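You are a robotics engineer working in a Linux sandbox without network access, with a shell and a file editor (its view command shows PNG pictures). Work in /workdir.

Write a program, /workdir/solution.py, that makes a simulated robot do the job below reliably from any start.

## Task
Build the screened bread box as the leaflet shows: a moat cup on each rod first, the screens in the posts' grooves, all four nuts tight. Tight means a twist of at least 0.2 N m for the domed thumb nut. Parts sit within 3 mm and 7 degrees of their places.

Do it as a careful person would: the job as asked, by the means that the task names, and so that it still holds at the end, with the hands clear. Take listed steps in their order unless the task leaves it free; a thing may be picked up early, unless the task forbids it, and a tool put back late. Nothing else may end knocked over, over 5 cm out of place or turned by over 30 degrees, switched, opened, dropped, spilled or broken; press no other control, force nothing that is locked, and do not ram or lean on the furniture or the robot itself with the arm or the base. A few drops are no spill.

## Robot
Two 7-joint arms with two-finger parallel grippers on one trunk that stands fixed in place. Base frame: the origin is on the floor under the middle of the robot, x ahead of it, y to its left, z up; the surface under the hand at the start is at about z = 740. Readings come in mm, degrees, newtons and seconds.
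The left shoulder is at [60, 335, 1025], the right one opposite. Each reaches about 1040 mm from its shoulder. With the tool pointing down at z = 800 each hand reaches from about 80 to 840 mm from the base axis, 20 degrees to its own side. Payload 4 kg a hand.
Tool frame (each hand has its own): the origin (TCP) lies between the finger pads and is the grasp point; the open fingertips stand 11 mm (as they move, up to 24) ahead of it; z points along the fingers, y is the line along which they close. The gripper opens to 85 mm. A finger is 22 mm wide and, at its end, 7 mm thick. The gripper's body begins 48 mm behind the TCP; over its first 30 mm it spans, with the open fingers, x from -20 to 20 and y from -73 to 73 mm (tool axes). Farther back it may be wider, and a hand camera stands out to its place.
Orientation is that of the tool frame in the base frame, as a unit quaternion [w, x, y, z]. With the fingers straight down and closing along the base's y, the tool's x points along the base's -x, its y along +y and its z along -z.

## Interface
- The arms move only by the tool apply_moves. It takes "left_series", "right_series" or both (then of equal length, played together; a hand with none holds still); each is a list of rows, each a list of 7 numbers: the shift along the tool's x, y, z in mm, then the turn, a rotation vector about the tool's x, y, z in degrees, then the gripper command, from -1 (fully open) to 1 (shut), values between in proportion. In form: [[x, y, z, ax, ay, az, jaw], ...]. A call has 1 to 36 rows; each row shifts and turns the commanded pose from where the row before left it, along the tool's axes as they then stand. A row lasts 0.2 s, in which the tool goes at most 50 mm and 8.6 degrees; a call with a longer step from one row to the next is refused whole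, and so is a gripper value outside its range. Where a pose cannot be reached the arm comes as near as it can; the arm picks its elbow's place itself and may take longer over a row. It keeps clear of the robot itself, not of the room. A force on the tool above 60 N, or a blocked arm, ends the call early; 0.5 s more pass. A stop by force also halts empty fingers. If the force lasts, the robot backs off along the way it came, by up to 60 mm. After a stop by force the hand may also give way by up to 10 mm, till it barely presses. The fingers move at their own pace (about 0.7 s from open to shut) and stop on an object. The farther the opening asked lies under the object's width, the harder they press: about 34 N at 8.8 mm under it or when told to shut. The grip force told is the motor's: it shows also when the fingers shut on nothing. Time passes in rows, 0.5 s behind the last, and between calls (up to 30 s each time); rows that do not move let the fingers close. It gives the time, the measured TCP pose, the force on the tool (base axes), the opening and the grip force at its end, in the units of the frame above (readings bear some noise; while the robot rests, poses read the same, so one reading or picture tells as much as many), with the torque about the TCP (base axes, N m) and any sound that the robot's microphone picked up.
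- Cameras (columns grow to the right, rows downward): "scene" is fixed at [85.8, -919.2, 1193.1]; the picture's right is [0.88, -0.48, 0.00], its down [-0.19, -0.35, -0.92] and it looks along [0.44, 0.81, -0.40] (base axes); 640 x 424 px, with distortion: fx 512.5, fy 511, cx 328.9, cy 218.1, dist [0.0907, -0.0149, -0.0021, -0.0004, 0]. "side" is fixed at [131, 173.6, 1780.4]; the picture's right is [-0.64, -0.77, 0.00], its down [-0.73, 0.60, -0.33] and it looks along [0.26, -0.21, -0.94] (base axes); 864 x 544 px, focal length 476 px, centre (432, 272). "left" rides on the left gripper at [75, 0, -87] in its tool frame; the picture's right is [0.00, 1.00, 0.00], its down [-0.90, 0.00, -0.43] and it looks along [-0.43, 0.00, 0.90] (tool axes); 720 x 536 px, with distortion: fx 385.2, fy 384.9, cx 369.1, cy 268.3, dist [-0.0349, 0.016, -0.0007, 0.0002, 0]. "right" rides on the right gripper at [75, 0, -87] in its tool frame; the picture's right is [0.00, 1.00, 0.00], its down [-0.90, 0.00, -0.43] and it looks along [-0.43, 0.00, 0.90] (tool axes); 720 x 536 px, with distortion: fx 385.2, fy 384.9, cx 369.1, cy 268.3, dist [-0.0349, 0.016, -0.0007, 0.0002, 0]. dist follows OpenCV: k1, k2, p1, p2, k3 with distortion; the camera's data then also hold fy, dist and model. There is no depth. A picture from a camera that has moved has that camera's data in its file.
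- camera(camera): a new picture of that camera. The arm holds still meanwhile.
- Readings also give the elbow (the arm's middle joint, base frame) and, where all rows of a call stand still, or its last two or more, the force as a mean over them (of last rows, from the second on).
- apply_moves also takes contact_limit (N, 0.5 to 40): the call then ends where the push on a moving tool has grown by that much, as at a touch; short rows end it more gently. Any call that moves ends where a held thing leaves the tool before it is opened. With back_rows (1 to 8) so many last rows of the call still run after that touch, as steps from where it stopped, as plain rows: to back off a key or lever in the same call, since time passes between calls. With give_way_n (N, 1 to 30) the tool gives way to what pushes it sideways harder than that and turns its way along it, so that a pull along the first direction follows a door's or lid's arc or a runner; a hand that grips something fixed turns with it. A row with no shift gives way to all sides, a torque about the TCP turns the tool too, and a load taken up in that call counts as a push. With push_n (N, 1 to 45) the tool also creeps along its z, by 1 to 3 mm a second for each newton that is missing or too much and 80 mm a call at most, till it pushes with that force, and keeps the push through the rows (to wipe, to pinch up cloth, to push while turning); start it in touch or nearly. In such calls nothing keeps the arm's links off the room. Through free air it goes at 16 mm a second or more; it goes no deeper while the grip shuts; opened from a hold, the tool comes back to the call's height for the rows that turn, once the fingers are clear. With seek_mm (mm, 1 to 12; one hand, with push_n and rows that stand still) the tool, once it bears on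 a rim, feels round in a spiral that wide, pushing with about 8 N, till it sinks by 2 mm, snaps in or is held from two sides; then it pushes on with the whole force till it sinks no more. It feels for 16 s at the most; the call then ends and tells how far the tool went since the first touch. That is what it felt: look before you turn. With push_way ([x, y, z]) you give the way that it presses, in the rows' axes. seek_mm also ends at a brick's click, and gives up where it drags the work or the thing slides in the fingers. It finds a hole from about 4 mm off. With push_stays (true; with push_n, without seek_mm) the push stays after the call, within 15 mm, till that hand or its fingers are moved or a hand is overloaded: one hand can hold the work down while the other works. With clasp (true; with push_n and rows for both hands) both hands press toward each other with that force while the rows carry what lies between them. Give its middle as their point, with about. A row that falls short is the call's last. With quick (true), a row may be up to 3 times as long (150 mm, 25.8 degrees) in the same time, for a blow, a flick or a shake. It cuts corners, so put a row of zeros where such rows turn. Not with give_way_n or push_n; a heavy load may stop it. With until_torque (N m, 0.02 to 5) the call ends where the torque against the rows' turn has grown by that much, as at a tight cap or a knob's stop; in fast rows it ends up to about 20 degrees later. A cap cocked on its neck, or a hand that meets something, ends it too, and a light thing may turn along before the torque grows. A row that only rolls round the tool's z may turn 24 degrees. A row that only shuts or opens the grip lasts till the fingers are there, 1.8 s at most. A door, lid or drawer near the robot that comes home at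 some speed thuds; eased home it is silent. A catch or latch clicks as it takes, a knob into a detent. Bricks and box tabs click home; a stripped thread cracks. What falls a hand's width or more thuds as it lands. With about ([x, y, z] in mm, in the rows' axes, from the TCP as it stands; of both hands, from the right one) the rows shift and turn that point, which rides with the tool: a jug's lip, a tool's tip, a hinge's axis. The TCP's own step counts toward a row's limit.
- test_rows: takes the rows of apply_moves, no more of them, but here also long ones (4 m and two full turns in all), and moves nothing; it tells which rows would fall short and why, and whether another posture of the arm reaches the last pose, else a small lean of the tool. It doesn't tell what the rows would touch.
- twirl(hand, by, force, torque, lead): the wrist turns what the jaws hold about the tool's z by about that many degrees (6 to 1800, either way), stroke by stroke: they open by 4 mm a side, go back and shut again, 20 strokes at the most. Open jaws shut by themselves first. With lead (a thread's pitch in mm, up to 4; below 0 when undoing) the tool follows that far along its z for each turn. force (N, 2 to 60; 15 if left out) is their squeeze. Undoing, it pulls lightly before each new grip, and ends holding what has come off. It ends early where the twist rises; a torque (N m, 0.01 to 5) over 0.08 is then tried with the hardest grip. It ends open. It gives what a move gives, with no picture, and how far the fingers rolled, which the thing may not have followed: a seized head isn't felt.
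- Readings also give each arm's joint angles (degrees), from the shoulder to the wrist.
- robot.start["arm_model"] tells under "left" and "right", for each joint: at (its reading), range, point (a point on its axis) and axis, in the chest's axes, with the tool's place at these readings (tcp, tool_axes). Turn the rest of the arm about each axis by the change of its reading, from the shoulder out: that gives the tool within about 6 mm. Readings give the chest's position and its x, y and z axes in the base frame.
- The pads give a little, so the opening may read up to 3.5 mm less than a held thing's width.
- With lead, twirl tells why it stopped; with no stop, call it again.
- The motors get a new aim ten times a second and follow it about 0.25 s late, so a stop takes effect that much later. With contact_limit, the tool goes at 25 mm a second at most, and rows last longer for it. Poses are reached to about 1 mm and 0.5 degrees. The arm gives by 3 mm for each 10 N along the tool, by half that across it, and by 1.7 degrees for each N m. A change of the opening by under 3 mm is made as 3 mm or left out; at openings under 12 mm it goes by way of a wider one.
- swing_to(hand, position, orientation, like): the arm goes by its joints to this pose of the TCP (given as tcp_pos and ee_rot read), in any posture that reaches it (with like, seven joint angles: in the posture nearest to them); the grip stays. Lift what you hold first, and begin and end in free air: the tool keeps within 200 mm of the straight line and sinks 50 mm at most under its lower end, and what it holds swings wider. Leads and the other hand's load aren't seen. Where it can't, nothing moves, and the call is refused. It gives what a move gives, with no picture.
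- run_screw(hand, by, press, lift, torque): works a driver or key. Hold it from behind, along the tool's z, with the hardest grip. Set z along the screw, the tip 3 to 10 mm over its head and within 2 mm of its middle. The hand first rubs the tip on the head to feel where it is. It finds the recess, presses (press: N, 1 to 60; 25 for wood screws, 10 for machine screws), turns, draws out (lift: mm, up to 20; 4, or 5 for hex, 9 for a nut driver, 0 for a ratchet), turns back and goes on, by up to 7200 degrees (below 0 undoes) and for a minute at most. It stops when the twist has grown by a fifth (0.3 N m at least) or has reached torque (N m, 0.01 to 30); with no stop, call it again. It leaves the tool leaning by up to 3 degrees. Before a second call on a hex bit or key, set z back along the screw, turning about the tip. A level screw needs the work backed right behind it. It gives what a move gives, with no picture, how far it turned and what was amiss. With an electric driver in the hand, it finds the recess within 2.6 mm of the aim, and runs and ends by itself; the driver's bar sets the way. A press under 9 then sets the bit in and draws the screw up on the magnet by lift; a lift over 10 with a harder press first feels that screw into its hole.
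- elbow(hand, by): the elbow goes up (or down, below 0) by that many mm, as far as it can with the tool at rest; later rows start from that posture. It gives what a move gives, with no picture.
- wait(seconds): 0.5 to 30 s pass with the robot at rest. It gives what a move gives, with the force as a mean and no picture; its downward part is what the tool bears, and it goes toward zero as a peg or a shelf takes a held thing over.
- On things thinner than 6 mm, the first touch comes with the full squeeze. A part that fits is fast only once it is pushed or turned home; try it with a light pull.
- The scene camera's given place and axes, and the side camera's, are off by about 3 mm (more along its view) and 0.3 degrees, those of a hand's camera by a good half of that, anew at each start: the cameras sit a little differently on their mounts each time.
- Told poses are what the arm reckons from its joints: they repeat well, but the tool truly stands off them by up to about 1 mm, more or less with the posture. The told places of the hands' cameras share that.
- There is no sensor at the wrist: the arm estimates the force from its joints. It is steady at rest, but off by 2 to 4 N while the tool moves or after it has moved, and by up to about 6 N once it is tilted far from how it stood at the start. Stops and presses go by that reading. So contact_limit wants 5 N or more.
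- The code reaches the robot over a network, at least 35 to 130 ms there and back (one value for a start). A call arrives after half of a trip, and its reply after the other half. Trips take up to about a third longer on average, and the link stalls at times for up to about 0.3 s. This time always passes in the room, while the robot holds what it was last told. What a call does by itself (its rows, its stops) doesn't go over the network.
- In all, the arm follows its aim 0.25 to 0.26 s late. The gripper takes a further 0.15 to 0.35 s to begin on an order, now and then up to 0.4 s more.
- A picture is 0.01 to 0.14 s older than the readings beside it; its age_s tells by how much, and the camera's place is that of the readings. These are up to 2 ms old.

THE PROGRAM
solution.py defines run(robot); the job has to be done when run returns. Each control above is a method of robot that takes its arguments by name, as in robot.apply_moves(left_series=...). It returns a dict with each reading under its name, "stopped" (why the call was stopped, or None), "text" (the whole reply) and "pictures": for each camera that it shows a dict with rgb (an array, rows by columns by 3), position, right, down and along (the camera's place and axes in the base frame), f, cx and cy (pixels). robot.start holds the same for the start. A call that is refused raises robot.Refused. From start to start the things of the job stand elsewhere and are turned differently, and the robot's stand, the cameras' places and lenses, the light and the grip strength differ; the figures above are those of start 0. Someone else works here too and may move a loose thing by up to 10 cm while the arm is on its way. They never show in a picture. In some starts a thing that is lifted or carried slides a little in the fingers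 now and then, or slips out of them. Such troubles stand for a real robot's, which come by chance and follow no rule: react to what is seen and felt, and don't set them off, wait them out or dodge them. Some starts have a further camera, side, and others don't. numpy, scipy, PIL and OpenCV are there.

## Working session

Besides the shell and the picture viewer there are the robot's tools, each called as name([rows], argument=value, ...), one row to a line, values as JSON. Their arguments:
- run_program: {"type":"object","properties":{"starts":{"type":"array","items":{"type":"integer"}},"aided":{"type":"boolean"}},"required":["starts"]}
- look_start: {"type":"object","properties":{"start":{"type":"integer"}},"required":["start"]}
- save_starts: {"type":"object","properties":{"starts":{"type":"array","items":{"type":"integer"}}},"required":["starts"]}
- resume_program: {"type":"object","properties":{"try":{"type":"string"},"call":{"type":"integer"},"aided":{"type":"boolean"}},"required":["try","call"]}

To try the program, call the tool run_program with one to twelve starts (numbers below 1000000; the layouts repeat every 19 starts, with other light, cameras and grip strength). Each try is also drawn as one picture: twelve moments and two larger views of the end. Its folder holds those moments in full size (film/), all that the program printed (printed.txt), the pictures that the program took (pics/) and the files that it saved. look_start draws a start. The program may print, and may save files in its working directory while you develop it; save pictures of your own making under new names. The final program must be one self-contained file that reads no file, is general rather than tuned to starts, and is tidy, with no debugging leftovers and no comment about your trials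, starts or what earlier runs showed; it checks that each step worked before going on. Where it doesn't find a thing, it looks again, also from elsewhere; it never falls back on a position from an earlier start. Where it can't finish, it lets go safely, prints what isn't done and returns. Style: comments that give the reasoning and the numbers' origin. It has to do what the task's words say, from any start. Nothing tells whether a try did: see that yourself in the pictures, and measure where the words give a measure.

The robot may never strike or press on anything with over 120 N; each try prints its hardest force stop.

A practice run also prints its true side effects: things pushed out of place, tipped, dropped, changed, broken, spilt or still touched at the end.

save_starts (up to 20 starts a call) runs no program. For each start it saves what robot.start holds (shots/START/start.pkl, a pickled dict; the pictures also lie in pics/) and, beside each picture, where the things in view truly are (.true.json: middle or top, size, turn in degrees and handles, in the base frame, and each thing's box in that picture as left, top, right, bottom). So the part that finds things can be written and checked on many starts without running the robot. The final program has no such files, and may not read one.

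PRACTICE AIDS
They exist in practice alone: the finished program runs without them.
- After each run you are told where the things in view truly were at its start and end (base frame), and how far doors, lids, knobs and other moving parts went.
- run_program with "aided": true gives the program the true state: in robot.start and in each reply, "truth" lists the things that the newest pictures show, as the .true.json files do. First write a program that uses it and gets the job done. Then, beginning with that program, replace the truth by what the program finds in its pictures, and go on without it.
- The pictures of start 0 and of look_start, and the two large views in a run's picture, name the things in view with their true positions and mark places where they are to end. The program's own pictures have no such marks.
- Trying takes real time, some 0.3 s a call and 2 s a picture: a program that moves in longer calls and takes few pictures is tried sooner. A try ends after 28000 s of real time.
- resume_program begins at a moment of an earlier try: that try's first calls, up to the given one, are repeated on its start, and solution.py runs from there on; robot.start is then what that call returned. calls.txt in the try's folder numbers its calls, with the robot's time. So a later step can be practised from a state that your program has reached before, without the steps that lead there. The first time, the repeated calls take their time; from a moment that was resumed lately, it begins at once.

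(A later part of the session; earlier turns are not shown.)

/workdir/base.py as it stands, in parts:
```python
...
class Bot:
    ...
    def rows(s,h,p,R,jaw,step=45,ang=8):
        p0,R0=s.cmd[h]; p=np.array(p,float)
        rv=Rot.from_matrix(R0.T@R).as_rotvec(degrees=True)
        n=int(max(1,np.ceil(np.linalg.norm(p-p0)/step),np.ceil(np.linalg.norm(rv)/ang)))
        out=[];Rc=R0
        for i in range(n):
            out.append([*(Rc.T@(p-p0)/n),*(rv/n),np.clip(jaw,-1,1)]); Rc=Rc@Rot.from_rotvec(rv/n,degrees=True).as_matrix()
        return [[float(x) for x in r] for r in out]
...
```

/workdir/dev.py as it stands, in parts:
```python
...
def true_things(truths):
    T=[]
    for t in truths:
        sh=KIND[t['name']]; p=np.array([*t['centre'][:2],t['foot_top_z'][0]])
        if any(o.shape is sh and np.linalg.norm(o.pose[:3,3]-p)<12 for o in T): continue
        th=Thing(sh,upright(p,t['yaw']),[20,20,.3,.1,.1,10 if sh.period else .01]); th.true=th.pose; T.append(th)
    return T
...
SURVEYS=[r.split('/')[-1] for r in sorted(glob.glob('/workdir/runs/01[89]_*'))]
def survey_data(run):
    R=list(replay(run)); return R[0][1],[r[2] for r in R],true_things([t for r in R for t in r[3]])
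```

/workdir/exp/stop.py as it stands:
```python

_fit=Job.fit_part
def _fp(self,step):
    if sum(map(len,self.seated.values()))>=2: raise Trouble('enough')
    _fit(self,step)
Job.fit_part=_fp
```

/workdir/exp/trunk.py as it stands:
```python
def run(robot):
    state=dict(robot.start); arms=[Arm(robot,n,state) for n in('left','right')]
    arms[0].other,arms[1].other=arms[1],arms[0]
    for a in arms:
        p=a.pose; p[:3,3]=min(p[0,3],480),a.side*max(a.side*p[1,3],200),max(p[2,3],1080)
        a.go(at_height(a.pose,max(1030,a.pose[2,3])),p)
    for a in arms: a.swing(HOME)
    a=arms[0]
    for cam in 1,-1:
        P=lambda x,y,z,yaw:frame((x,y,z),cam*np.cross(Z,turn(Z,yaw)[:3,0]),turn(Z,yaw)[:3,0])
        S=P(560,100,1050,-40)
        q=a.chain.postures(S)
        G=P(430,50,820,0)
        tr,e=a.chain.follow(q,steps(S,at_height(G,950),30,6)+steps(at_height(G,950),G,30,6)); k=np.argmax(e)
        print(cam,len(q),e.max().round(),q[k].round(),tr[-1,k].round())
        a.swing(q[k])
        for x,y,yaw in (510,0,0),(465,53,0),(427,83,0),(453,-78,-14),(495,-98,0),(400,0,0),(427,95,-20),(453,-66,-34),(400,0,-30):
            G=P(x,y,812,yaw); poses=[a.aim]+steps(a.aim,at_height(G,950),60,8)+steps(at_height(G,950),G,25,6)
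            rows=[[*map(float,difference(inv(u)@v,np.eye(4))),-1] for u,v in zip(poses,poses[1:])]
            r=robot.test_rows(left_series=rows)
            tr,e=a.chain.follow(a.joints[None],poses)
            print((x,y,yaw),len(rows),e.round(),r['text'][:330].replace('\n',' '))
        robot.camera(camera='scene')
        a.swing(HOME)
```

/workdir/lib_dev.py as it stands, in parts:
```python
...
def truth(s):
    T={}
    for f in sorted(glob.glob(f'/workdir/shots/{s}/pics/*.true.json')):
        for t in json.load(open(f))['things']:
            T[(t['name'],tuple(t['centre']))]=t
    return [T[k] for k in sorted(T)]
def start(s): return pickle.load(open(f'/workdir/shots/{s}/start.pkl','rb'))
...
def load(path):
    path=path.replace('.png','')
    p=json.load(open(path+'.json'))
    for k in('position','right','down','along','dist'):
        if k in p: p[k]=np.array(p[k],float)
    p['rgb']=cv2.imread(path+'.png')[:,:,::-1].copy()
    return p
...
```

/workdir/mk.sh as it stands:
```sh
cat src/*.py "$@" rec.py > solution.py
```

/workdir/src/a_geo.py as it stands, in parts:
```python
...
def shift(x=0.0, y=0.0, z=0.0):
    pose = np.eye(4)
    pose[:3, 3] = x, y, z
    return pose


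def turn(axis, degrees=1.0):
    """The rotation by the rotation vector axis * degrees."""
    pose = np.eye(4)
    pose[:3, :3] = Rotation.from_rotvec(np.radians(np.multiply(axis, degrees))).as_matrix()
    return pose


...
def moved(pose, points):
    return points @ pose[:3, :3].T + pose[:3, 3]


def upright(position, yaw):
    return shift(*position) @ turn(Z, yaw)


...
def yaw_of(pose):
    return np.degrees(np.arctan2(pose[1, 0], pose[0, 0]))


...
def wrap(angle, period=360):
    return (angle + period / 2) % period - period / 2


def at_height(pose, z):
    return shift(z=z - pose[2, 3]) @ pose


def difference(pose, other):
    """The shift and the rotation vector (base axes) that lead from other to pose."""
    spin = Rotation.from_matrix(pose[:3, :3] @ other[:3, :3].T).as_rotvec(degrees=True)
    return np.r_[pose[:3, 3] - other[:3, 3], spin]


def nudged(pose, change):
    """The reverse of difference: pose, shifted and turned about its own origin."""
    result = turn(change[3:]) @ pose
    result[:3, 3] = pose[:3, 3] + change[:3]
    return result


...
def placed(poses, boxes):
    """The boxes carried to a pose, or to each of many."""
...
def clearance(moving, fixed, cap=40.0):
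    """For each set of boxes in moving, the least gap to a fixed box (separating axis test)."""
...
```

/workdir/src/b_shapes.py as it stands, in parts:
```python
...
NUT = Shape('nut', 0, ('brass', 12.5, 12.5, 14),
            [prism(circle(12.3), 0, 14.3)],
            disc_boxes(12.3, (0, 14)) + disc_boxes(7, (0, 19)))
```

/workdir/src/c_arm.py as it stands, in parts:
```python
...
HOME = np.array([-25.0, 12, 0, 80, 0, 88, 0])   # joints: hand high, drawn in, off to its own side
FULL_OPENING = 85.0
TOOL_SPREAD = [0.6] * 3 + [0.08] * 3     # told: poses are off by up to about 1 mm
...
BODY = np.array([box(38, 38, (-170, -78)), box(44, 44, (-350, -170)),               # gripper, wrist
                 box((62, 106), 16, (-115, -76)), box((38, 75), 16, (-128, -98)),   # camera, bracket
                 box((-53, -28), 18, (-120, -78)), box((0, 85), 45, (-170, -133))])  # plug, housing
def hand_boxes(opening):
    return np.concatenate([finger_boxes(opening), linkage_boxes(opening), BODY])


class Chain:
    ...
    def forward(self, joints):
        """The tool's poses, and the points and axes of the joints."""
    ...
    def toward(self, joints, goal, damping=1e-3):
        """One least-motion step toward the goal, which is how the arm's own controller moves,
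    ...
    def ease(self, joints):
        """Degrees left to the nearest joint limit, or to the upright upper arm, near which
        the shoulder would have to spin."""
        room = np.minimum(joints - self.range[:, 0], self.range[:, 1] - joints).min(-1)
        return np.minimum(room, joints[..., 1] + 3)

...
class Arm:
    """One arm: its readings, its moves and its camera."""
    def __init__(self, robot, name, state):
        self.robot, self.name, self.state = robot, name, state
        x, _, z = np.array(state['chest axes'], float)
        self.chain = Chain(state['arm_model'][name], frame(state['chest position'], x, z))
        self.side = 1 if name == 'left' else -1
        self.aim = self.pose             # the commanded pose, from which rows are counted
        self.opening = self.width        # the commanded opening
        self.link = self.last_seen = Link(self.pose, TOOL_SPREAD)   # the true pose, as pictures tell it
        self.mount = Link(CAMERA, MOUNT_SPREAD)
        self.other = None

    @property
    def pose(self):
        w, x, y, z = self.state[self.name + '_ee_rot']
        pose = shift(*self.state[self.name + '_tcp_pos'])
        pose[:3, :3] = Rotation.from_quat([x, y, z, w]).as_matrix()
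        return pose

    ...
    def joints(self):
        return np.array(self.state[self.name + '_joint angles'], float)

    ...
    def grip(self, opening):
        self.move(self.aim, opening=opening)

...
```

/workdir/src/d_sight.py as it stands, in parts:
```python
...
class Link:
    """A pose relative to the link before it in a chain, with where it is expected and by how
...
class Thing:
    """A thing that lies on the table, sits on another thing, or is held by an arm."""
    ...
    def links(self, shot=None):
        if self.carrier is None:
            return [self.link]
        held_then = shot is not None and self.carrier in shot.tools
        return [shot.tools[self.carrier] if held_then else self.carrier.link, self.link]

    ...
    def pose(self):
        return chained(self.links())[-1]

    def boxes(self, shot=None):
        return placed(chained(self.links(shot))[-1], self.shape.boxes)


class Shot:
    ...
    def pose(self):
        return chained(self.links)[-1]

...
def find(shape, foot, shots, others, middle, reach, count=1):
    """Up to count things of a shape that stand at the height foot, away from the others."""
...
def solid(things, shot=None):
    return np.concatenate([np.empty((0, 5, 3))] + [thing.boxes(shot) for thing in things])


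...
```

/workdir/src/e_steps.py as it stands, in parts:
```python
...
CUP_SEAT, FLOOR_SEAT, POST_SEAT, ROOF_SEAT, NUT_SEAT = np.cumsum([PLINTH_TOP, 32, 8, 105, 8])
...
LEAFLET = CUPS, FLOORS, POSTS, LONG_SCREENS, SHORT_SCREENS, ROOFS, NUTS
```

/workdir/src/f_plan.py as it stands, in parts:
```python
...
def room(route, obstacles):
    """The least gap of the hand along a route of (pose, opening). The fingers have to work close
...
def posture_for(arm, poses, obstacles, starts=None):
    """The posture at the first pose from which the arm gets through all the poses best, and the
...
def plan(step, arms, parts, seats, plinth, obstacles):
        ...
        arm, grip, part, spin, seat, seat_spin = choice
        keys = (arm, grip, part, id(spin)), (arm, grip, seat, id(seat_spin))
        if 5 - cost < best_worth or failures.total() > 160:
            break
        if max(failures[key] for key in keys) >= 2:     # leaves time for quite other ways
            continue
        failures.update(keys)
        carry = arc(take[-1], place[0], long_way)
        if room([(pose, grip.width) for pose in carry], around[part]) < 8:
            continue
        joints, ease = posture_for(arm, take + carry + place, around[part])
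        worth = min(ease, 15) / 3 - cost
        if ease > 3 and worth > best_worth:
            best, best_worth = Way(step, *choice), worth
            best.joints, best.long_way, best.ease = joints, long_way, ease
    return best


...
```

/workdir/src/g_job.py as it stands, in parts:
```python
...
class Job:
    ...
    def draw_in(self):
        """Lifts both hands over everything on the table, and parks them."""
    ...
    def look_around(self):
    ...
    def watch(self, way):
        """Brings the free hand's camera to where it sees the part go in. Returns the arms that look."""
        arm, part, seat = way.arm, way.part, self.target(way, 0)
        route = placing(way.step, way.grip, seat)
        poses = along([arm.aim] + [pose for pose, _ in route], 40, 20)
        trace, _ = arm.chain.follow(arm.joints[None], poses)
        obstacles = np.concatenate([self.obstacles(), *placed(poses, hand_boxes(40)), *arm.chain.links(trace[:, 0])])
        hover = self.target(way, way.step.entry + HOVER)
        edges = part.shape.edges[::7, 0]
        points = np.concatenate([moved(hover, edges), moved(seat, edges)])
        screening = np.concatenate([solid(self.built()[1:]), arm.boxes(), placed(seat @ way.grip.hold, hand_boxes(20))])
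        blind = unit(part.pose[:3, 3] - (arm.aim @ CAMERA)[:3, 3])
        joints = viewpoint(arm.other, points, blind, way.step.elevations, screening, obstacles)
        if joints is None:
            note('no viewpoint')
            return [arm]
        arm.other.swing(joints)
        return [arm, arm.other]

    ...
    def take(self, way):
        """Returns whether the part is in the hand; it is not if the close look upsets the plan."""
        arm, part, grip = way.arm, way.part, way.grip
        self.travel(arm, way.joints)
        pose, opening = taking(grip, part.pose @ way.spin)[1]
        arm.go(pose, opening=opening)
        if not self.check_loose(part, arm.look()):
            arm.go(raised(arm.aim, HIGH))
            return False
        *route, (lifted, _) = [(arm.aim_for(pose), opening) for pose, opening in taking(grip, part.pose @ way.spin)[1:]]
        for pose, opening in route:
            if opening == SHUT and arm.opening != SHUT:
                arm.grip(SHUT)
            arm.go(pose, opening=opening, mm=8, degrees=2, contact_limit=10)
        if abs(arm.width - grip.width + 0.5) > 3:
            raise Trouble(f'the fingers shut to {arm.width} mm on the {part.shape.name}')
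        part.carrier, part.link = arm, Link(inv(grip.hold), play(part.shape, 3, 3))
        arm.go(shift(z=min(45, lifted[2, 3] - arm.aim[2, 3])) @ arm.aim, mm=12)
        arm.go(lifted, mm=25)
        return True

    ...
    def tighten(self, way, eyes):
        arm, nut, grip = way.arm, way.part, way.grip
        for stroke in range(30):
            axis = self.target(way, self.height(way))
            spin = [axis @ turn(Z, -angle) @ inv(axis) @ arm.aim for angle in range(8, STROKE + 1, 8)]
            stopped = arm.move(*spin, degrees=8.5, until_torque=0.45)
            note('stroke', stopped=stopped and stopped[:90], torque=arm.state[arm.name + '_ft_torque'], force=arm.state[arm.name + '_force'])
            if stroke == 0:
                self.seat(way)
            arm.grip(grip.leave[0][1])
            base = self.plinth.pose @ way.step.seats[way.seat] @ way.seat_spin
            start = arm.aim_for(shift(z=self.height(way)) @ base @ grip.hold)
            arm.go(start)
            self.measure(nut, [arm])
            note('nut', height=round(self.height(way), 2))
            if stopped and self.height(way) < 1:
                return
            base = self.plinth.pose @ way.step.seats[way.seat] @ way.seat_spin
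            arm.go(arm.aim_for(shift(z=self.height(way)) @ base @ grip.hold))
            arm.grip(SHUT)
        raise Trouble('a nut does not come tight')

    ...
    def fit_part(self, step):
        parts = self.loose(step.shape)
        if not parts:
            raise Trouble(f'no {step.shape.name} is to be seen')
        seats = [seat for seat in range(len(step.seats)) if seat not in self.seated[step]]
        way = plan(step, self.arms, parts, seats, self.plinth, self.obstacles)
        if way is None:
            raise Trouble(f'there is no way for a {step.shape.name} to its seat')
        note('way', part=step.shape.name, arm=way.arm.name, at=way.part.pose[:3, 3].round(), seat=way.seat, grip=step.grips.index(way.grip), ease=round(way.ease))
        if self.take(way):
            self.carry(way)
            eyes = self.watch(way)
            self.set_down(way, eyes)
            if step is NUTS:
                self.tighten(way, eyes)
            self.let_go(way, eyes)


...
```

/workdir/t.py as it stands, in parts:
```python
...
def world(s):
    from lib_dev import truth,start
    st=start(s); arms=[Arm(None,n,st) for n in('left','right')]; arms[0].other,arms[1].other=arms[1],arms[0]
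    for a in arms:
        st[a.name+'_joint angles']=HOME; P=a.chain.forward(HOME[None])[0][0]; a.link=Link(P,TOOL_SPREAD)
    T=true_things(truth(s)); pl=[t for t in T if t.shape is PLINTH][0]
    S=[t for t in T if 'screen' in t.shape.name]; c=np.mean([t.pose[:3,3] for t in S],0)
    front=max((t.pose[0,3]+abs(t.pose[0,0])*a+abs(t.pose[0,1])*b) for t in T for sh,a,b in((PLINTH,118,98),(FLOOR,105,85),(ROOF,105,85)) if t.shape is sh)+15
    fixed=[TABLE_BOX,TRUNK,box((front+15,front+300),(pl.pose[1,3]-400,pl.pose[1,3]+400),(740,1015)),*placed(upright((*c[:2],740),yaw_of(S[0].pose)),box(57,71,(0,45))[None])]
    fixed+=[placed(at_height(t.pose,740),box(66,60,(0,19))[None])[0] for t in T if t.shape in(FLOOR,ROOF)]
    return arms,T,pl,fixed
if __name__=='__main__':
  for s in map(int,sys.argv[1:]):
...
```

```bash
cd /workdir; sed -i "s/note('way', part=step/note('way', what=step/" src/g_job.py; cat > mock.py <<'E'
"""kinematic mock: perfect vision, no contacts; reports planning failures, joint limits and near misses"""
import dev
from t import *
VERB=os.environ.get('V')
class Mock:
    class Refused(Exception): pass
    def __init__(s,n):
        from lib_dev import start
        s.start=start(n); s.st=dict(s.start); s.time=0; s.job=None; s.warn=[]; s.what=''
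        s.A={k:Arm(None,k,s.st) for k in('left','right')}; s.cmd={k:a.pose for k,a in s.A.items()}
        for k,a in s.A.items(): s.set(k,a.joints); s.cmd[k]=a.pose
        s.start=dict(s.st)
    def set(s,k,q):
        P=s.A[k].chain.forward(q[None])[0][0]; x,y,z,w=Rotation.from_matrix(P[:3,:3]).as_quat()
        s.st.update({k+'_joint angles':q.tolist(),k+'_tcp_pos':P[:3,3].tolist(),k+'_ee_rot':[w,x,y,z]})
    def reply(s,stopped=None): return dict(s.st,stopped=stopped)
    def check(s,k,Q,kind):
        j=s.job
        if j is None or j.plinth is None: return
        a=[a for a in j.arms if a.name==k][0]; Q=np.array(Q); P=a.chain.forward(Q)[0]
        ob=np.concatenate([j.fixtures,solid(t for t in j.things if t.carrier not in j.arms)])
        H=placed(P,hand_boxes(s.st[k+'_width']))
        g=min(clearance(H[:,4:],ob).min(),clearance(a.chain.links(Q),ob).min())
        o=min(clearance(H,a.other.boxes()).min(),clearance(a.chain.links(Q),a.other.boxes()).min())
        e=a.chain.ease(Q).min()
        if g<(8 if kind=='swing' else 2) or o<10 or e<2: s.warn.append(f'[{s.what} {k[0]} {kind} gap{g:.0f} arm{o:.0f} ease{e:.0f}]')
    def apply_moves(s,**kw):
        k='left' if 'left_series' in kw else 'right'; rows=kw[k+'_series']; a=s.A[k]; q=a.joints[None]; Q=[]
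        assert 0<len(rows)<=36
        for r in rows:
            assert np.linalg.norm(r[:3])<=50 and np.linalg.norm(r[3:6])<=8.6 and abs(r[6])<=1,r
            s.cmd[k]=s.cmd[k]@nudged(np.eye(4),np.array(r[:6]))
            for _ in range(4): q,m=a.chain.toward(q,s.cmd[k]); q=np.clip(q,*a.chain.range.T)
            Q.append(q[0]); s.time+=max(.2,np.linalg.norm(r[:3])/25*('contact_limit' in kw))
        w=(1-rows[-1][6])*42.5
        s.st[k+'_width']=max(w,s.thick) if w<1 else w
        s.set(k,q[0]); s.time+=.7; s.check(k,Q,'move')
        if 'until_torque' in kw: return s.reply('torque line')
        return s.reply()
    def swing_to(s,hand,position,orientation,like):
        q0=s.A[hand].joints; s.check(hand,np.linspace(q0,like,30),'swing')
        s.set(hand,np.array(like)); s.cmd[hand]=s.A[hand].pose; s.time+=7; return s.reply()
def play_(n):
    r=Mock(n); job=Job(r); r.job=job; r.thick=0; out=[]
    def note(tag,*a,**k):
        if VERB: print(tag,k)
        if tag=='way':
            r.what=f"{k['what'][:5]}{k['seat']}"; out.append(f"{r.what}:{k['arm'][0]}{k['ease']}")
        if tag=='no viewpoint': out.append('(blind)')
    dev.note=note
    def survey():
        job.look_around()
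        if job.plinth is None:
            arms,T,pl,fixed=world(n); job.things=T; job.plinth=pl; job.fixtures=fixed
            if abs(wrap(yaw_of(pl.pose)+135))>90: pl.link=Link(pl.pose@turn(Z,180),[1]*6)
            S=dev.EXTRA.get(n,[])
            job.things+=[Thing(NUT,upright((*p,740),0),[1]*6) for p in S]
    job.survey=survey; job.check_loose=lambda *a:True
    def measure(part,eyes):
        r.time+=.3*len(eyes)
        if part.shape is NUT and part.carrier is job.plinth: part.link.pose=at_height(part.link.pose,NUT_SEAT)
    job.measure=measure
    for a in job.arms: a.look=lambda:None
    take=job.take
    def take_(way): r.thick=way.grip.width; return take(way)
    job.take=take_
    job.draw_in(); job.survey()
    for step in LEAFLET:
        while len(job.seated[step])<len(step.seats):
            try: job.fit_part(step)
            except Trouble as t:
                out.append(f'!!{t}'); parts=[p for p in job.things if p.shape is step.shape and p.carrier is not job.plinth]
                seat=[k for k in range(len(step.seats)) if k not in job.seated[step]][0]
                p=parts[0] if parts else Thing(step.shape,np.eye(4),[1]*6)
                p.carrier=job.plinth; p.link=Link(step.seats[seat],[1]*6); job.seated[step][seat]=p
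                for a in job.arms: r.set(a.name,HOME); r.cmd[a.name]=r.A[a.name].pose; a.state.update(r.st); a.aim=a.pose; a.link=Link(a.pose,TOOL_SPREAD)
    job.draw_in()
    print(n,f't={r.time:.0f}',*out,*r.warn,flush=True)
dev.EXTRA=pickle.load(open('nuts.pkl','rb'))
if __name__=='__main__':
    for n in map(int,sys.argv[1:]): play_(n)
E
cat > nuts.py <<'E'
from dev import *
from lib_dev import truth
out={}
for run in SURVEYS:
    n=int(run.split('start')[1])%19
    arms,shots,T=survey_data(run)
    known=[t for t in T if t.shape is not NUT]; nut=[t for t in true_things(truth(n)) if t.shape is NUT]
    F=find(NUT,740,shots,known,(500,0),(280,600),4)
    out[n]=[f.pose[:2,3] for f in F if not nut or np.linalg.norm(f.pose[:2,3]-nut[0].pose[:2,3])>15]
    print(n,[p.round() for p in out[n]],flush=True)
for n in range(19):
    if n not in out: print('missing',n)
pickle.dump(out,open('nuts.pkl','wb'))
E
python nuts.py; python mock.py 0 1
```

```text
1 [array([ 317., -103.]), array([327.,  -0.]), array([265.,  48.])]
2 [array([324., -14.]), array([390.,  10.]), array([342., 156.])]
3 [array([398.,  88.]), array([330., -26.]), array([405., -47.])]
5 [array([273., 148.]), array([315.,  44.]), array([277., -24.])]
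6 [array([387., -11.]), array([357.,  85.]), array([351., -84.])]
7 [array([376.,  -4.]), array([408., 123.]), array([302.,  67.])]
8 [array([434., 209.]), array([360., 139.]), array([457., -33.])]
9 [array([369.,  46.]), array([377., -32.]), array([406., 159.])]
10 [array([333.,  29.]), array([329.,  84.]), array([338., 182.])]
11 [array([604.,  13.]), array([303.,  51.]), array([247., -74.])]
4 [array([421., -35.]), array([369.,  67.]), array([346., -21.])]
12 [array([504.,  -9.]), array([519.,  97.]), array([443., 155.])]
14 [array([338.,  37.]), array([285.,  36.]), array([336., 145.])]
15 [array([356., 118.]), array([265., -39.]), array([283., 128.])]
16 [array([431.,  26.]), array([395., -41.]), array([477.,  66.])]
17 [array([426.,  19.]), array([444.,  73.]), array([415., 433.])]
18 [array([ 279., -145.]), array([272.,  28.]), array([285., 163.])]
missing 0
missing 13
0 t=964 cup0:l26 cup3:l31 cup2:r23 cup1:r28 floor0:l28 post2:l23 post3:r25 post0:l39 post1:l31 long 0:r30 long 1:r30 short0:r23 short1:r24 roof0:r15 nut0:r32 (blind) !!no nut is to be seen !!no nut is to be seen !!no nut is to be seen [floor0 l move gap-1 arm40 ease42] [floor0 l move gap-3 arm40 ease41] [floor0 l move gap-1 arm40 ease41] [post2 l move gap1 arm40 ease31] [post2 l move gap1 arm40 ease31] [post0 l move gap1 arm40 ease55] [post0 l move gap1 arm40 ease55] [post1 l move gap1 arm40 ease51] [post1 l move gap1 arm40 ease51]
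1 t=1159 cup3:l24 cup0:r23 cup2:l34 cup1:l17 floor0:l29 post2:l21 post1:l37 post3:r31 post0:r22 long 0:r32 long 1:r30 short1:r30 short0:r22 roof0:r21 nut3:r28 nut0:r26 nut2:l32 nut1:r22 [cup3 l swing gap37 arm3 ease15] [cup3 l move gap29 arm6 ease47] [cup3 l move gap34 arm2 ease44] [cup3 l move gap40 arm2 ease24] [cup1 l swing gap40 arm-40 ease15] [cup1 l move gap30 arm-40 ease22] [cup1 l move gap36 arm-40 ease17] [cup1 l move gap31 arm-40 ease17] [floor0 l move gap-2 arm40 ease48] [floor0 l move gap-6 arm40 ease46] [floor0 l move gap-1 arm40 ease44] [post2 l move gap1 arm40 ease28] [post2 l move gap1 arm40 ease28] [post1 l move gap1 arm40 ease62] [post1 l move gap1 arm40 ease62]
```

```bash
cd /workdir; python - <<'E'
s=open('src/c_arm.py').read()
s=s.replace("""        self.other = None
""","""        self.other = None
        # The room that the parked arm takes, with 30 mm to spare.
        self.parked = np.concatenate([placed(self.chain.forward(HOME[None])[0][0], hand_boxes(FULL_OPENING)),
                                      self.chain.links(HOME[None])[0]])
        self.parked[:, 4] += 30
""")
open('src/c_arm.py','w').write(s)
s=open('src/f_plan.py').read()
s=s.replace("""        if room([(pose, grip.width) for pose in carry], around[part]) < 8:
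            continue
        joints, ease = posture_for(arm, take + carry + place, around[part])
""","""        if room([(pose, grip.width) for pose in carry], around[part]) < 8 \\
                or clearance(placed(take + carry + place, BODY), arm.other.parked).min() < 0:
            continue
        joints, ease = posture_for(arm, take + carry + place, np.concatenate([around[part], arm.other.parked]))
""")
open('src/f_plan.py','w').write(s)
s=open('mock.py').read()
s=s.replace("if t.carrier not in j.arms)","if t.carrier not in j.arms and (t is not s.part or kind=='swing'))").replace("s.what=''","s.what=''; s.part=None").replace("r.thick=way.grip.width;","r.thick=way.grip.width; r.part=way.part;")
open('mock.py','w').write(s)
import pickle,numpy as np
d=pickle.load(open('nuts.pkl','rb')); d[0]=[np.array(p,float) for p in((277,50),(345,110),(330,-120))]; d[13]=[]; pickle.dump(d,open('nuts.pkl','wb'))
E
sh mk.sh exp/stop.py; python mock.py 1 & python mock.py 2; wait
```

```text
1 t=1145 cup3:r17 cup2:l38 cup0:r25 cup1:r13 floor0:l29 post2:l21 post1:l37 post3:r31 post0:r22 long 0:r32 long 1:r30 short1:r30 short0:r22 roof0:r21 nut3:r28 nut0:r26 nut2:l32 nut1:r22
2 t=1138 cup3:l30 cup0:l28 cup2:l27 cup1:r29 floor0:l31 post0:r27 post3:r25 post2:l30 post1:r26 long 1:l22 long 0:l15 short1:l18 short0:r27 roof0:r25 nut0:r31 nut3:l17 (blind) nut2:l31 nut1:r20
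```

run_program(starts=[0,1], aided=true)

```text
start 0: the program ran to its end; ended at 112 s after 39 calls; force stops 0; side effects: none; picture: runs/022_start0/film.png
truly, at the start (base frame, mm): bread box plinth middle [510.0, -40.0, 831.0], turned -90.0 degrees; rimmed floor board middle [541.0, 231.0, 768.0], turned -94.0 degrees; green roof board middle [501.0, -295.0, 769.0], turned -81.0 degrees; moat cup middle [293.0, -211.0, 756.0], turned -91.0 degrees; grooved post middle [371.0, -141.0, 792.0], turned -62.0 degrees; moat cup middle [285.0, -281.0, 756.0], turned -95.0 degrees; grooved post middle [354.0, -276.0, 792.0], turned 65.0 degrees; moat cup middle [300.0, -391.0, 756.0], turned -90.0 degrees; grooved post middle [315.0, -335.0, 792.0], turned 7.0 degrees; moat cup middle [355.0, -477.0, 756.0], turned 70.0 degrees; grooved post middle [504.0, -446.0, 792.0], turned -178.0 degrees; long fly screen middle [383.0, 245.0, 798.0], turned -105.0 degrees; long fly screen middle [350.0, 254.0, 798.0], turned -105.0 degrees; short fly screen middle [317.0, 263.0, 798.0], turned -105.0 degrees; short fly screen middle [284.0, 271.0, 798.0], turned -105.0 degrees; domed thumb nut middle [348.0, -10.0, 750.0], turned -51.0 degrees
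truly, at the end (base frame, mm): bread box plinth middle [510.0, -40.0, 831.0], turned -90.0 degrees; rimmed floor board middle [541.0, 231.0, 768.0], turned -94.0 degrees; green roof board middle [501.0, -295.0, 769.0], turned -81.0 degrees; moat cup middle [293.0, -211.0, 756.0], turned -91.0 degrees; grooved post middle [371.0, -141.0, 792.0], turned -62.0 degrees; moat cup middle [285.0, -281.0, 756.0], turned -95.0 degrees; grooved post middle [354.0, -276.0, 792.0], turned 65.0 degrees; moat cup middle [300.0, -391.0, 756.0], turned -90.0 degrees; grooved post middle [315.0, -335.0, 792.0], turned 7.0 degrees; moat cup middle [355.0, -477.0, 756.0], turned 70.0 degrees; grooved post middle [504.0, -446.0, 792.0], turned -178.0 degrees; long fly screen middle [383.0, 245.0, 798.0], turned -105.0 degrees; long fly screen middle [350.0, 254.0, 798.0], turned -105.0 degrees; short fly screen middle [317.0, 263.0, 798.0], turned -105.0 degrees; short fly screen middle [284.0, 271.0, 798.0], turned -105.0 degrees; domed thumb nut middle [348.0, -10.0, 750.0], turned -51.0 degrees
the left arm cannot swing: it found no way there; nothing moved

start 1: the program ran to its end; ended at 223 s after 108 calls; force stops 0; side effects: none; picture: runs/022_start1/film.png
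truly, at the start (base frame, mm): bread box plinth middle [503.0, -88.0, 831.0], turned -100.0 degrees; rimmed floor board middle [516.0, 186.0, 768.0], turned -88.0 degrees; green roof board middle [528.0, -383.0, 769.0], turned -104.0 degrees; moat cup middle [279.0, -257.0, 756.0], turned -101.0 degrees; grooved post middle [274.0, -175.0, 792.0], turned -64.0 degrees; moat cup middle [266.0, -343.0, 756.0], turned -91.0 degrees; grooved post middle [390.0, -279.0, 792.0], turned 71.0 degrees; moat cup middle [304.0, -418.0, 756.0], turned -94.0 degrees; grooved post middle [368.0, -345.0, 792.0], turned 3.0 degrees; moat cup middle [280.0, -526.0, 756.0], turned -54.0 degrees; grooved post middle [391.0, -507.0, 792.0], turned 178.0 degrees; long fly screen middle [373.0, 201.0, 798.0], turned -94.0 degrees; long fly screen middle [339.0, 203.0, 798.0], turned -94.0 degrees; short fly screen middle [305.0, 205.0, 798.0], turned -94.0 degrees; short fly screen middle [271.0, 207.0, 798.0], turned -94.0 degrees; domed thumb nut middle [266.0, -27.0, 750.0], turned 69.0 degrees
truly, at the end (base frame, mm): bread box plinth middle [504.0, -88.0, 831.0], turned -100.0 degrees; rimmed floor board middle [516.0, 186.0, 768.0], turned -88.0 degrees; green roof board middle [528.0, -383.0, 769.0], turned -104.0 degrees; moat cup middle [279.0, -257.0, 756.0], turned -101.0 degrees; grooved post middle [274.0, -175.0, 792.0], turned -64.0 degrees; moat cup middle [451.0, 12.0, 772.0], turned -76.0 degrees; grooved post middle [390.0, -279.0, 792.0], turned 71.0 degrees; moat cup middle [304.0, -418.0, 756.0], turned -94.0 degrees; grooved post middle [368.0, -345.0, 792.0], turned 3.0 degrees; moat cup middle [557.0, -188.0, 772.0], turned -51.0 degrees; grooved post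 middle [391.0, -507.0, 792.0], turned 178.0 degrees; long fly screen middle [373.0, 201.0, 798.0], turned -94.0 degrees; long fly screen middle [339.0, 203.0, 798.0], turned -94.0 degrees; short fly screen middle [305.0, 205.0, 798.0], turned -94.0 degrees; short fly screen middle [271.0, 207.0, 798.0], turned -94.0 degrees; domed thumb nut middle [266.0, -27.0, 750.0], turned 69.0 degrees
enough
```

```bash
cd /workdir; cut -c1-330 runs/022_start1/notes.txt; cut -c1-300 runs/022_start0/notes.txt; python - <<'E'
import pickle,numpy as np
np.set_printoptions(suppress=True,precision=0,linewidth=200)
L=pickle.load(open('runs/022_start0/log.pkl','rb'))
for n,k,r in L[28:]:
    if n=='swing_to': print(k['hand'],np.array(k['position']),np.array(k['like']),r.get('refused') or (np.array(r[k['hand']+'_joint angles']),r['clock']))
print(L[0][2]['arm_model']['left']['range'])
E
```

```text
  31 p12 t70 c34 survey plint(504,-89,-100) floor(516,186,92) roof(528,-384,-104) long (374,200,86) long (339,203,86) short(305,205,86) short(272,207,86) post(390,-280,71) post(274,-175,-64) post(368,-346,3) post(391,-507,179) cup(279,-257,-0) cup(266,-344,-0) cup(304,-419,0) cup(280,-526,0) nut(326,1,0) nut(266,-28,0) nut(316,-
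  31 p12 t70 c35 way what=cup arm=right at=[ 280. -526.  740.] seat=0 grip=0 ease=28
  34 p13 t108 c36 close ranked=[(0.75)] near=[('plin', 199, (0.69)), ('floo', 33, (0.15)), ('roof', 130, (0.75)), ('post', 142, (0.76)), ('post', 20, (0.64)), ('post', 200, (0.81)), ('post', 266, (0.8)), ('cup', 85, (0.79)), ('cup', 212, (0.76)), ('cup', 169, (0.81)), ('cup', 209, (0.75)), ('nut', 6, (0.45))] at=[ 279.8 -526.9  
  41 p14 t117 c36 measure match=[(176, (0.71))] built=[(0.62)] at=[ 279.  -526.5  939.6] tilt=0.4 true-est=[0.  0.6] foot=940.0 plinth=[ 0.5 -2.3]
  45 p16 t128 c37 measure match=[(184, (0.68)), (158, (0.71))] built=[(0.47), (0.63)] at=[ 553.  -190.4  938.6] tilt=0.1 true-est=[-1.   2.4] foot=939.0 plinth=[-0.8 -0.1]
  48 p18 t130 c37 measure match=[(180, (0.66)), (160, (0.74))] built=[(0.73), (0.69)] at=[ 555.9 -188.   926.5] tilt=0.1 true-est=[-0.9  1. ] foot=927.0 plinth=[-0.9  1.1]
  48 p18 t130 c37 line miss=[-1.19  1.88  0.5   0.11 -0.08 -0.  ] offset=2.23
  51 p20 t132 c37 measure match=[(176, (0.68)), (156, (0.78))] built=[(0.69), (0.69)] at=[ 557.5 -189.2  926.2] tilt=0.0 true-est=[-0.5  1.2] foot=926.0 plinth=[-1.   1.3]
  51 p20 t132 c37 line miss=[ 0.36  0.82  0.19  0.04 -0.02 -0.  ] offset=0.89
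  54 p22 t133 c38 measure match=[(176, (0.67)), (158, (0.75))] built=[(0.69), (0.68)] at=[ 557.4 -190.5  926.2] tilt=0.1 true-est=[-0.4  0.5] foot=926.0 plinth=[-0.9  1.3]
  54 p22 t133 c38 line miss=[ 0.34 -0.4   0.13  0.06  0.01  0.  ] offset=0.55
  58 p24 t149 c38 measure match=[(170, (0.65)), (142, (0.58))] built=[(0.57), (0.64)] at=[ 557.3 -189.2  757.8] tilt=0.1 true-est=[-0.3  1.2] foot=758.0 plinth=[-0.5  0.3]
  58 p24 t149 c38 down height=1.9 stopped=None force=[1.5, -1.8, 2.2]
  61 p26 t151 c38 measure match=[(169, (0.64)), (140, (0.65))] built=[(0.56), (0.64)] at=[ 557.3 -189.2  762.6] tilt=0.1 true-est=[-0.3  1.2] foot=763.0 plinth=[-0.   0.4]
  61 p26 t151 c38 line miss=[-0.12 -0.23 -0.29 -0.02 -0.08 -0.  ] offset=0.27
  64 p28 t153 c38 measure match=[(168, (0.59)), (142, (0.58))] built=[(0.54), (0.65)] at=[ 557.3 -189.1  755.3] tilt=0.4 true-est=[-0.4  1. ] foot=756.0 plinth=[-0.1  0.3]
  64 p28 t153 c38 down height=-0.7 stopped=None force=[2.5, -1.1, 2.6]
  69 p30 t159 c39 measure match=[(39, (0.73)), (215, (0.71))] built=[(0.75), (0.67)] at=[ 557.1 -189.1  756. ] tilt=0.4 true-est=[-0.2  1. ] foot=756.0 plinth=[-0.   0.8]
  69 p30 t159 c39 seated miss=[-0.5 -0.1 -0.1 -0.3  0.3 -0.2]
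  69 p30 t159 c40 way what=cup arm=left at=[ 266. -344.  740.] seat=2 grip=0 ease=33
  73 p31 t172 c40 close ranked=[(0.72)] near=[('post', 60, (0.54)), ('post', 118, (0.74)), ('cup', 17, (0.55)), ('cup', 209, (0.72)), ('cup', 212, (0.69))] at=[ 266.5 -343.9  740. ] tilt=0.0 true-est=[-0.5  0.9] foot=740.0 plinth=[-0.   0.8]
  80 p32 t181 c40 measure match=[(181, (0.73))] built=[0.0] at=[ 266.9 -343.6  941.2] tilt=0.3 true-est=[-0.9  0.5] foot=941.0 plinth=[-0.   0.8]
  84 p34 t191 c41 measure match=[(178, (0.7)), (172, (0.76))] built=[(0.77), (0.76)] at=[452.   12.3 941.2] tilt=0.1 true-est=[-1.   0.7] foot=941.0 plinth=[-0.2  0.8]
  87 p36 t193 c41 measure match=[(179, (0.69)), (170, (0.76))] built=[(0.79), (0.76)] at=[451.1  12.6 926.2] tilt=0.1 true-est=[-1.1  1.4] foot=926.0 plinth=[-0.   0.9]
  87 p36 t193 c41 line miss=[ 0.31  0.61  0.   -0.06  0.09 -0.  ] offset=0.73
  90 p38 t195 c42 measure match=[(177, (0.69)), (168, (0.78))] built=[(0.79), (0.77)] at=[450.2  11.6 926.3] tilt=0.2 true-est=[-1.2  1.3] foot=926.0 plinth=[-0.2  1. ]
  90 p38 t195 c42 line miss=[-0.77 -0.23  0.18 -0.09  0.15 -0.  ] offset=0.8
  93 p40 t197 c42 measure match=[(179, (0.69)), (168, (0.76))] built=[(0.79), (0.76)] at=[451.5  11.9 925.8] tilt=0.1 true-est=[-0.5  1.1] foot=926.0 plinth=[-0.1  0.9]
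  93 p40 t197 c42 line miss=[ 0.61 -0.02 -0.37 -0.01  0.1  -0.  ] offset=0.67
  97 p42 t213 c43 measure match=[(173, (0.63)), (157, (0.63))] built=[(0.72), (0.75)] at=[451.5  11.5 758. ] tilt=0.3 true-est=[-0.4  0.5] foot=758.0 plinth=[-0.2  1.7]
  97 p42 t213 c43 down height=1.7 stopped=None force=[-0.6, -1.1, 0.0]
 100 p44 t215 c43 measure match=[(174, (0.65)), (159, (0.67))] built=[(0.65), (0.77)] at=[450.7  11.3 763.6] tilt=0.2 true-est=[-0.7  0.6] foot=764.0 plinth=[-0.2  1.5]
 100 p44 t215 c43 line miss=[-0.29 -0.09  0.57 -0.11  0.12 -0.  ] offset=0.3
 103 p46 t217 c43 measure match=[(148, (0.62)), (130, (0.55))] built=[(0.73), (0.77)] at=[451.2  11.4 755.4] tilt=0.2 true-est=[-0.3  0.5] foot=756.0 plinth=[-0.1  1.6]
 103 p46 t217 c43 down height=-1.0 stopped=None force=[-1.4, -0.9, 3.2]
 108 p48 t223 c44 measure match=[(35, (0.69)), (219, (0.8))] built=[(0.76), (0.76)] at=[451.1  11.6 755.8] tilt=0.5 true-est=[-0.2  0.5] foot=756.0 plinth=[-0.2  0.9]
 108 p48 t223 c44 seated miss=[ 0.2  0.2 -0.6  0.5  0.2  0. ]
  31 p12 t69 c34 survey plint(510,-41,-90) floor(540,230,86) roof(501,-296,-81) long (382,245,75) long (349,253,75) short(316,262,75) short(283,271,75) post(371,-142,-63) post(353,-277,65) post(314,-336,6) post(503,-447,-178) cup(293,-212,-0) cup(284,-282,0) cup(354,-478,-0) cup(299,-393,-0) nut(347
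  31 p12 t69 c35 way what=cup arm=left at=[ 284. -282.  740.] seat=3 grip=0 ease=35
  33 p12 t104 c35 refused n=swing_to why=it found no way there; nothing moved
  35 p12 t108 c35 refused n=swing_to why=it found no way there; nothing moved
  37 p12 t110 c35 refused n=swing_to why=it found no way there; nothing moved
  39 p12 t112 c35 refused n=swing_to why=it found no way there; nothing moved
right [ 425. -498. 1116.] [-25.  12.   0.  80.   0.  88.   0.] (array([-25.,  12.,  -0.,  80.,   0.,  88.,  -0.]), 103.9)
left [ 283. -276.  976.] [ 108.   41.   66.   99.  -79.   45. -112.] it found no way there; nothing moved
left [505.  57. 997.] [ 41.  26.  32.  90. -39.  67. -57.] (array([ 40.,  26.,  31.,  89., -39.,  66., -57.]), 107.6)
left [ 283. -276.  976.] [ 108.   41.   66.   99.  -79.   45. -112.] it found no way there; nothing moved
left [ 422. -136.  965.] [ 74.  34.  49.  94. -59.  56. -85.] (array([ 73.,  33.,  46.,  94., -57.,  54., -86.]), 109.9)
left [ 283. -276.  976.] [ 108.   41.   66.   99.  -79.   45. -112.] it found no way there; nothing moved
left [ 359. -212.  962.] [ 90.  37.  56.  97. -68.  50. -99.] (array([  89.,   36.,   53.,   96.,  -66.,   48., -100.]), 111.5)
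left [ 283. -276.  976.] [ 108.   41.   66.   99.  -79.   45. -112.] it found no way there; nothing moved
[[-175.0, 175.0], [-126.0, 126.0], [-175.0, 175.0], [2.0, 145.0], [-175.0, 175.0], [-117.0, 117.0], [-175.0, 175.0]]
```

```bash
cd /workdir; cat > track.py <<'E'
from dev import *
run=sys.argv[1]; a,b=int(sys.argv[2]),int(sys.argv[3])
L=pickle.load(open(f'runs/{run}/log.pkl','rb')); st=dict(L[0][2]); arms={n:Arm(None,n,st) for n in('left','right')}
cmd={n:arms[n].pose for n in arms}
for i,(n,k,r) in enumerate(L[1:],1):
    if 'refused' in r: continue
    if n!='camera': st.update(r)
    if n=='swing_to':
        w,x,y,z=k['orientation']; P=shift(*k['position']); P[:3,:3]=Rotation.from_quat([x,y,z,w]).as_matrix(); h=k['hand']; cmd[h]=P
    elif n=='apply_moves':
        h='left' if 'left_series' in k else 'right'
        for row in k[h+'_series']: cmd[h]=cmd[h]@nudged(np.eye(4),np.array(row[:6]))
        if r['stopped']: cmd[h]=arms[h].pose
    else: continue
    if a<=i<=b: print(i,n[:5],h[0],len(k.get(h+'_series',[])),cmd[h][:3,3].round(1),difference(arms[h].pose,cmd[h]),r[h+'_force'],r[h+'_ft_torque'],r[h+'_width'],(r['stopped'] or '')[:30])
E
python track.py 022_start1 32 108; cat exp/trunk.py; python - <<'E'
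from dev import *
from lib_dev import start
a=Arm(None,'left',start(0))
for q in [108,41,66,99,-79,45,-112],[90,37,56,97,-68,50,-99]:
    P,pts,_=a.chain.forward(np.array([q],float)); print(pts[0,[1,3,5]],P[0,:3,3],moved(P[0],np.array([75,0,-87.])))
E
```

```text
32 swing r 0 [ 276.8 -532.   976. ] [ 0.23 -0.15 -0.3   0.03  0.07 -0.15] [1.3, -0.6, 2.2] [-0.03, 0.22, 0.05] 85.1 
33 apply r 4 [ 276.8 -532.   829.5] [ 0.43  0.05 -0.2  -0.2   0.02  0.17] [1.5, -1.6, 1.6] [0.03, 0.02, 0.27] 30.4 
35 apply r 1 [ 276.1 -531.8  830.6] [-0.29 -0.59 -0.11  0.16  0.15 -0.07] [1.2, -1.8, 0.7] [0.2, -0.06, 0.24] 30.4 
36 apply r 6 [ 276.1 -531.7  785.6] [0.08 0.06 0.09 0.18 0.03 0.01] [1.8, -2.2, 0.9] [0.4, 0.14, 0.21] 30.4 
37 apply r 1 [ 276.1 -531.7  785.6] [-0.12  0.06  0.19  0.18  0.03  0.01] [1.7, -1.7, 1.4] [0.33, 0.16, 0.19] 14.7 
38 apply r 1 [ 276.1 -531.7  785.6] [-0.02 -0.04  0.19  0.18  0.03  0.01] [1.7, -1.5, 1.3] [0.33, 0.16, 0.18] 14.7 
39 apply r 4 [ 276.1 -531.7  830.6] [-0.32  0.26  0.29  0.04  0.13 -0.15] [0.1, -1.2, 2.5] [0.04, -0.02, 0.1] 14.7 
40 apply r 7 [ 276.  -532.3  986.4] [-0.24  0.52 -0.38  0.21  0.05 -0.09] [-0.7, -1.6, 1.5] [0.1, 0.11, -0.12] 14.7 
42 apply r 19 [ 549.4 -194.1  985.6] [ 0.43  0.27 -0.17 -0.13 -0.11 -0.05] [0.8, -1.5, 3.0] [-0.03, 0.13, 0.21] 14.7 
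43 swing l 0 [ 523.   -78.5 1014.5] [ 0.08 -0.22 -0.2  -0.17  0.   -0.12] [-1.3, -0.5, 1.3] [0.1, -0.02, 0.28] 85.1 
46 apply r 4 [ 552.7 -193.   973.1] [-0.17 -0.63 -0.54  0.03 -0.03  0.04] [0.6, -1.3, 2.1] [-0.11, 0.11, 0.13] 14.7 
49 apply r 3 [ 553.9 -194.8  972.7] [ 0.08  0.56 -0.16  0.14 -0.11  0.04] [-0.5, -0.3, 1.8] [-0.1, 0.01, 0.02] 14.7 
52 apply r 3 [ 553.6 -195.5  972.5] [ 0.63 -0.25 -0.18  0.18 -0.13  0.04] [1.7, -2.6, 2.0] [0.1, 0.26, 0.27] 14.7 
55 apply r 36 [ 553.2 -195.1  885.5] [-0.13  0.1   1.38  0.13 -0.15 -0.05] [1.2, -0.9, 1.1] [-0.16, 0.02, 0.06] 14.7 
56 apply r 34 [ 553.2 -195.1  801.4] [ 0.67  0.7   2.94  0.24 -0.12  0.04] [1.5, -1.8, 2.2] [0.04, 0.19, 0.22] 14.7 
59 apply r 4 [ 553.4 -195.1  806.3] [ 0.38  0.53  2.95  0.11 -0.18  0.04] [0.1, -1.3, 1.6] [-0.02, -0.07, 0.17] 14.7 
62 apply r 4 [ 553.6 -194.9  798.8] [ 0.6   0.62  3.11 -0.05  0.25 -0.05] [2.5, -1.1, 2.6] [-0.12, 0.33, 0.46] 14.7 
65 apply r 1 [ 553.6 -194.9  798.8] [ 0.6   0.52  3.11 -0.05  0.25 -0.05] [2.6, -1.0, 2.8] [-0.13, 0.33, 0.46] 29.9 
66 apply r 6 [ 553.5 -195.   843.7] [ 0.8   0.28  2.77 -0.19  0.   -0.22] [0.9, -1.4, 0.8] [0.02, 0.1, -0.02] 29.9 
67 apply r 4 [ 553.  -195.   974.1] [ 0.31  1.14  3.47 -0.28  0.07 -0.11] [0.2, -3.2, 1.9] [0.33, -0.09, -0.04] 29.9 
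70 swing r 0 [ 424.7 -498.5 1115.9] [ 0.38  0.48  0.44 -0.07 -0.33  0.16] [-0.3, -1.3, 2.8] [0.32, 0.1, -0.1] 29.9 
71 swing l 0 [ 269.3 -338.2  976. ] [-2.04 -1.12 -0.6   0.06 -0.01 -0.19] [-1.6, -0.7, 1.3] [0.15, -0.2, 0.07] 85.1 
72 apply l 4 [ 269.3 -338.2  829.5] [-0.24  0.38 -0.72  0.09  0.01 -0.09] [-0.6, 0.5, 0.8] [-0.12, 0.01, 0.16] 30.4 
74 apply l 1 [ 269.  -338.3  829.9] [ 0.07  0.4  -0.58  0.18  0.1  -0.17] [-0.6, 0.5, 0.7] [-0.13, 0.0, 0.16] 30.4 
75 apply l 6 [ 269.1 -338.4  784.9] [-0.7  -0.33 -0.48  0.18  0.1  -0.17] [-0.8, 0.4, 2.0] [0.14, -0.08, 0.35] 30.4 
76 apply l 1 [ 269.1 -338.4  784.9] [-0.6  -0.43 -0.28  0.14  0.08 -0.26] [-0.7, 0.4, 2.1] [0.09, -0.1, 0.36] 14.7 
77 apply l 1 [ 269.1 -338.4  784.9] [-0.6  -0.43 -0.28  0.14  0.08 -0.26] [-0.7, 0.3, 2.1] [0.09, -0.1, 0.33] 14.7 
78 apply l 4 [ 269.1 -338.4  829.9] [-0.6   0.07  0.32  0.23  0.01 -0.15] [-1.1, -1.5, 0.0] [0.26, -0.14, -0.03] 14.7 
79 apply l 7 [ 268.8 -338.   985.8] [-0.26 -0.27 -0.33  0.23  0.01 -0.15] [0.5, -0.8, -0.7] [0.14, 0.07, -0.02] 14.7 
81 apply l 19 [451.9  18.5 985.6] [-0.69 -0.98  0.72  0.03 -0.18 -0.43] [0.8, -0.9, 0.0] [0.15, 0.14, -0.07] 14.7 
82 swing r 0 [ 433.   -54.1 1038.8] [ 0.   -0.15 -0.38  0.21  0.05  0.18] [0.5, -1.2, 2.1] [0.14, 0.01, -0.09] 29.9 
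85 apply l 4 [450.8  18.2 970.6] [ 0.27 -0.01  0.35 -0.2  -0.13  0.08] [-0.8, -1.1, 0.9] [0.22, -0.07, 0.15] 14.7 
88 apply l 3 [450.5  17.6 970.6] [-0.55 -0.16  0.14 -0.17  0.03  0.05] [-0.9, -1.8, 0.7] [0.27, -0.14, 0.16] 14.7 
91 apply l 3 [451.1  17.7 970.4] [ 0.19 -0.21  0.11 -0.26  0.18  0.05] [0.2, -1.3, 0.7] [0.26, -0.13, 0.17] 14.7 
94 apply l 36 [450.4  17.7 883.9] [ 0.69 -0.53  1.58 -0.14 -0.26 -0.01] [-1.6, 0.0, 1.1] [0.15, -0.27, 0.31] 14.7 
95 apply l 34 [450.4  17.7 799.8] [ 0.69 -1.13  3.44 -0.14 -0.26 -0.01] [-0.6, -1.1, 0.0] [0.1, -0.03, 0.21] 14.7 
98 apply l 4 [450.   17.5 804.8] [ 0.7  -0.87  4.25 -0.26 -0.06  0.08] [-1.2, -1.7, 0.7] [0.24, -0.21, 0.08] 14.7 
101 apply l 4 [450.2  17.5 796.5] [ 1.   -0.78  4.09 -0.3  -0.02  0.11] [-1.4, -0.9, 3.2] [0.14, -0.33, 0.17] 14.7 
104 apply l 1 [450.2  17.5 796.5] [ 1.   -0.78  4.09  0.16  0.17  0.03] [-0.4, -1.7, 1.3] [0.22, -0.16, 0.11] 29.9 
105 apply l 6 [450.2  17.1 842. ] [ 0.78 -1.01  4.2  -0.03 -0.22  0.25] [-0.4, -1.5, -0.3] [0.03, -0.08, 0.03] 29.9 
106 apply l 4 [450.2  16.2 972. ] [ 0.77 -0.9   4.56 -0.03 -0.22  0.25] [-1.2, 0.7, 0.9] [0.02, -0.24, 0.15] 29.9 
def run(robot):
    state=dict(robot.start); arms=[Arm(robot,n,state) for n in('left','right')]
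    arms[0].other,arms[1].other=arms[1],arms[0]
    for a in arms:
        p=a.pose; p[:3,3]=min(p[0,3],480),a.side*max(a.side*p[1,3],200),max(p[2,3],1080)
        a.go(at_height(a.pose,max(1030,a.pose[2,3])),p)
    for a in arms: a.swing(HOME)
    a=arms[0]
    for cam in 1,-1:
        P=lambda x,y,z,yaw:frame((x,y,z),cam*np.cross(Z,turn(Z,yaw)[:3,0]),turn(Z,yaw)[:3,0])
        S=P(560,100,1050,-40)
        q=a.chain.postures(S)
        G=P(430,50,820,0)
        tr,e=a.chain.follow(q,steps(S,at_height(G,950),30,6)+steps(at_height(G,950),G,30,6)); k=np.argmax(e)
        print(cam,len(q),e.max().round(),q[k].round(),tr[-1,k].round())
        a.swing(q[k])
        for x,y,yaw in (510,0,0),(465,53,0),(427,83,0),(453,-78,-14),(495,-98,0),(400,0,0),(427,95,-20),(453,-66,-34),(400,0,-30):
            G=P(x,y,812,yaw); poses=[a.aim]+steps(a.aim,at_height(G,950),60,8)+steps(at_height(G,950),G,25,6)
            rows=[[*map(float,difference(inv(u)@v,np.eye(4))),-1] for u,v in zip(poses,poses[1:])]
            r=robot.test_rows(left_series=rows)
            tr,e=a.chain.follow(a.joints[None],poses)
            print((x,y,yaw),len(rows),e.round(),r['text'][:330].replace('\n',' '))
        robot.camera(camera='scene')
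        a.swing(HOME)
[[  65.1   328.42 1024.8 ]
 [ -17.92   60.54 1338.52]
 [ 228.59  -90.51 1214.89]] [ 277.26 -277.66  973.24] [ 249.69 -168.16  994.32]
[[  65.38  330.09 1024.8 ]
 [  68.23   72.66 1357.64]
 [ 323.39  -47.91 1219.  ]] [ 355.2  -209.17  956.76] [ 343.2  -100.18  990.97]
```

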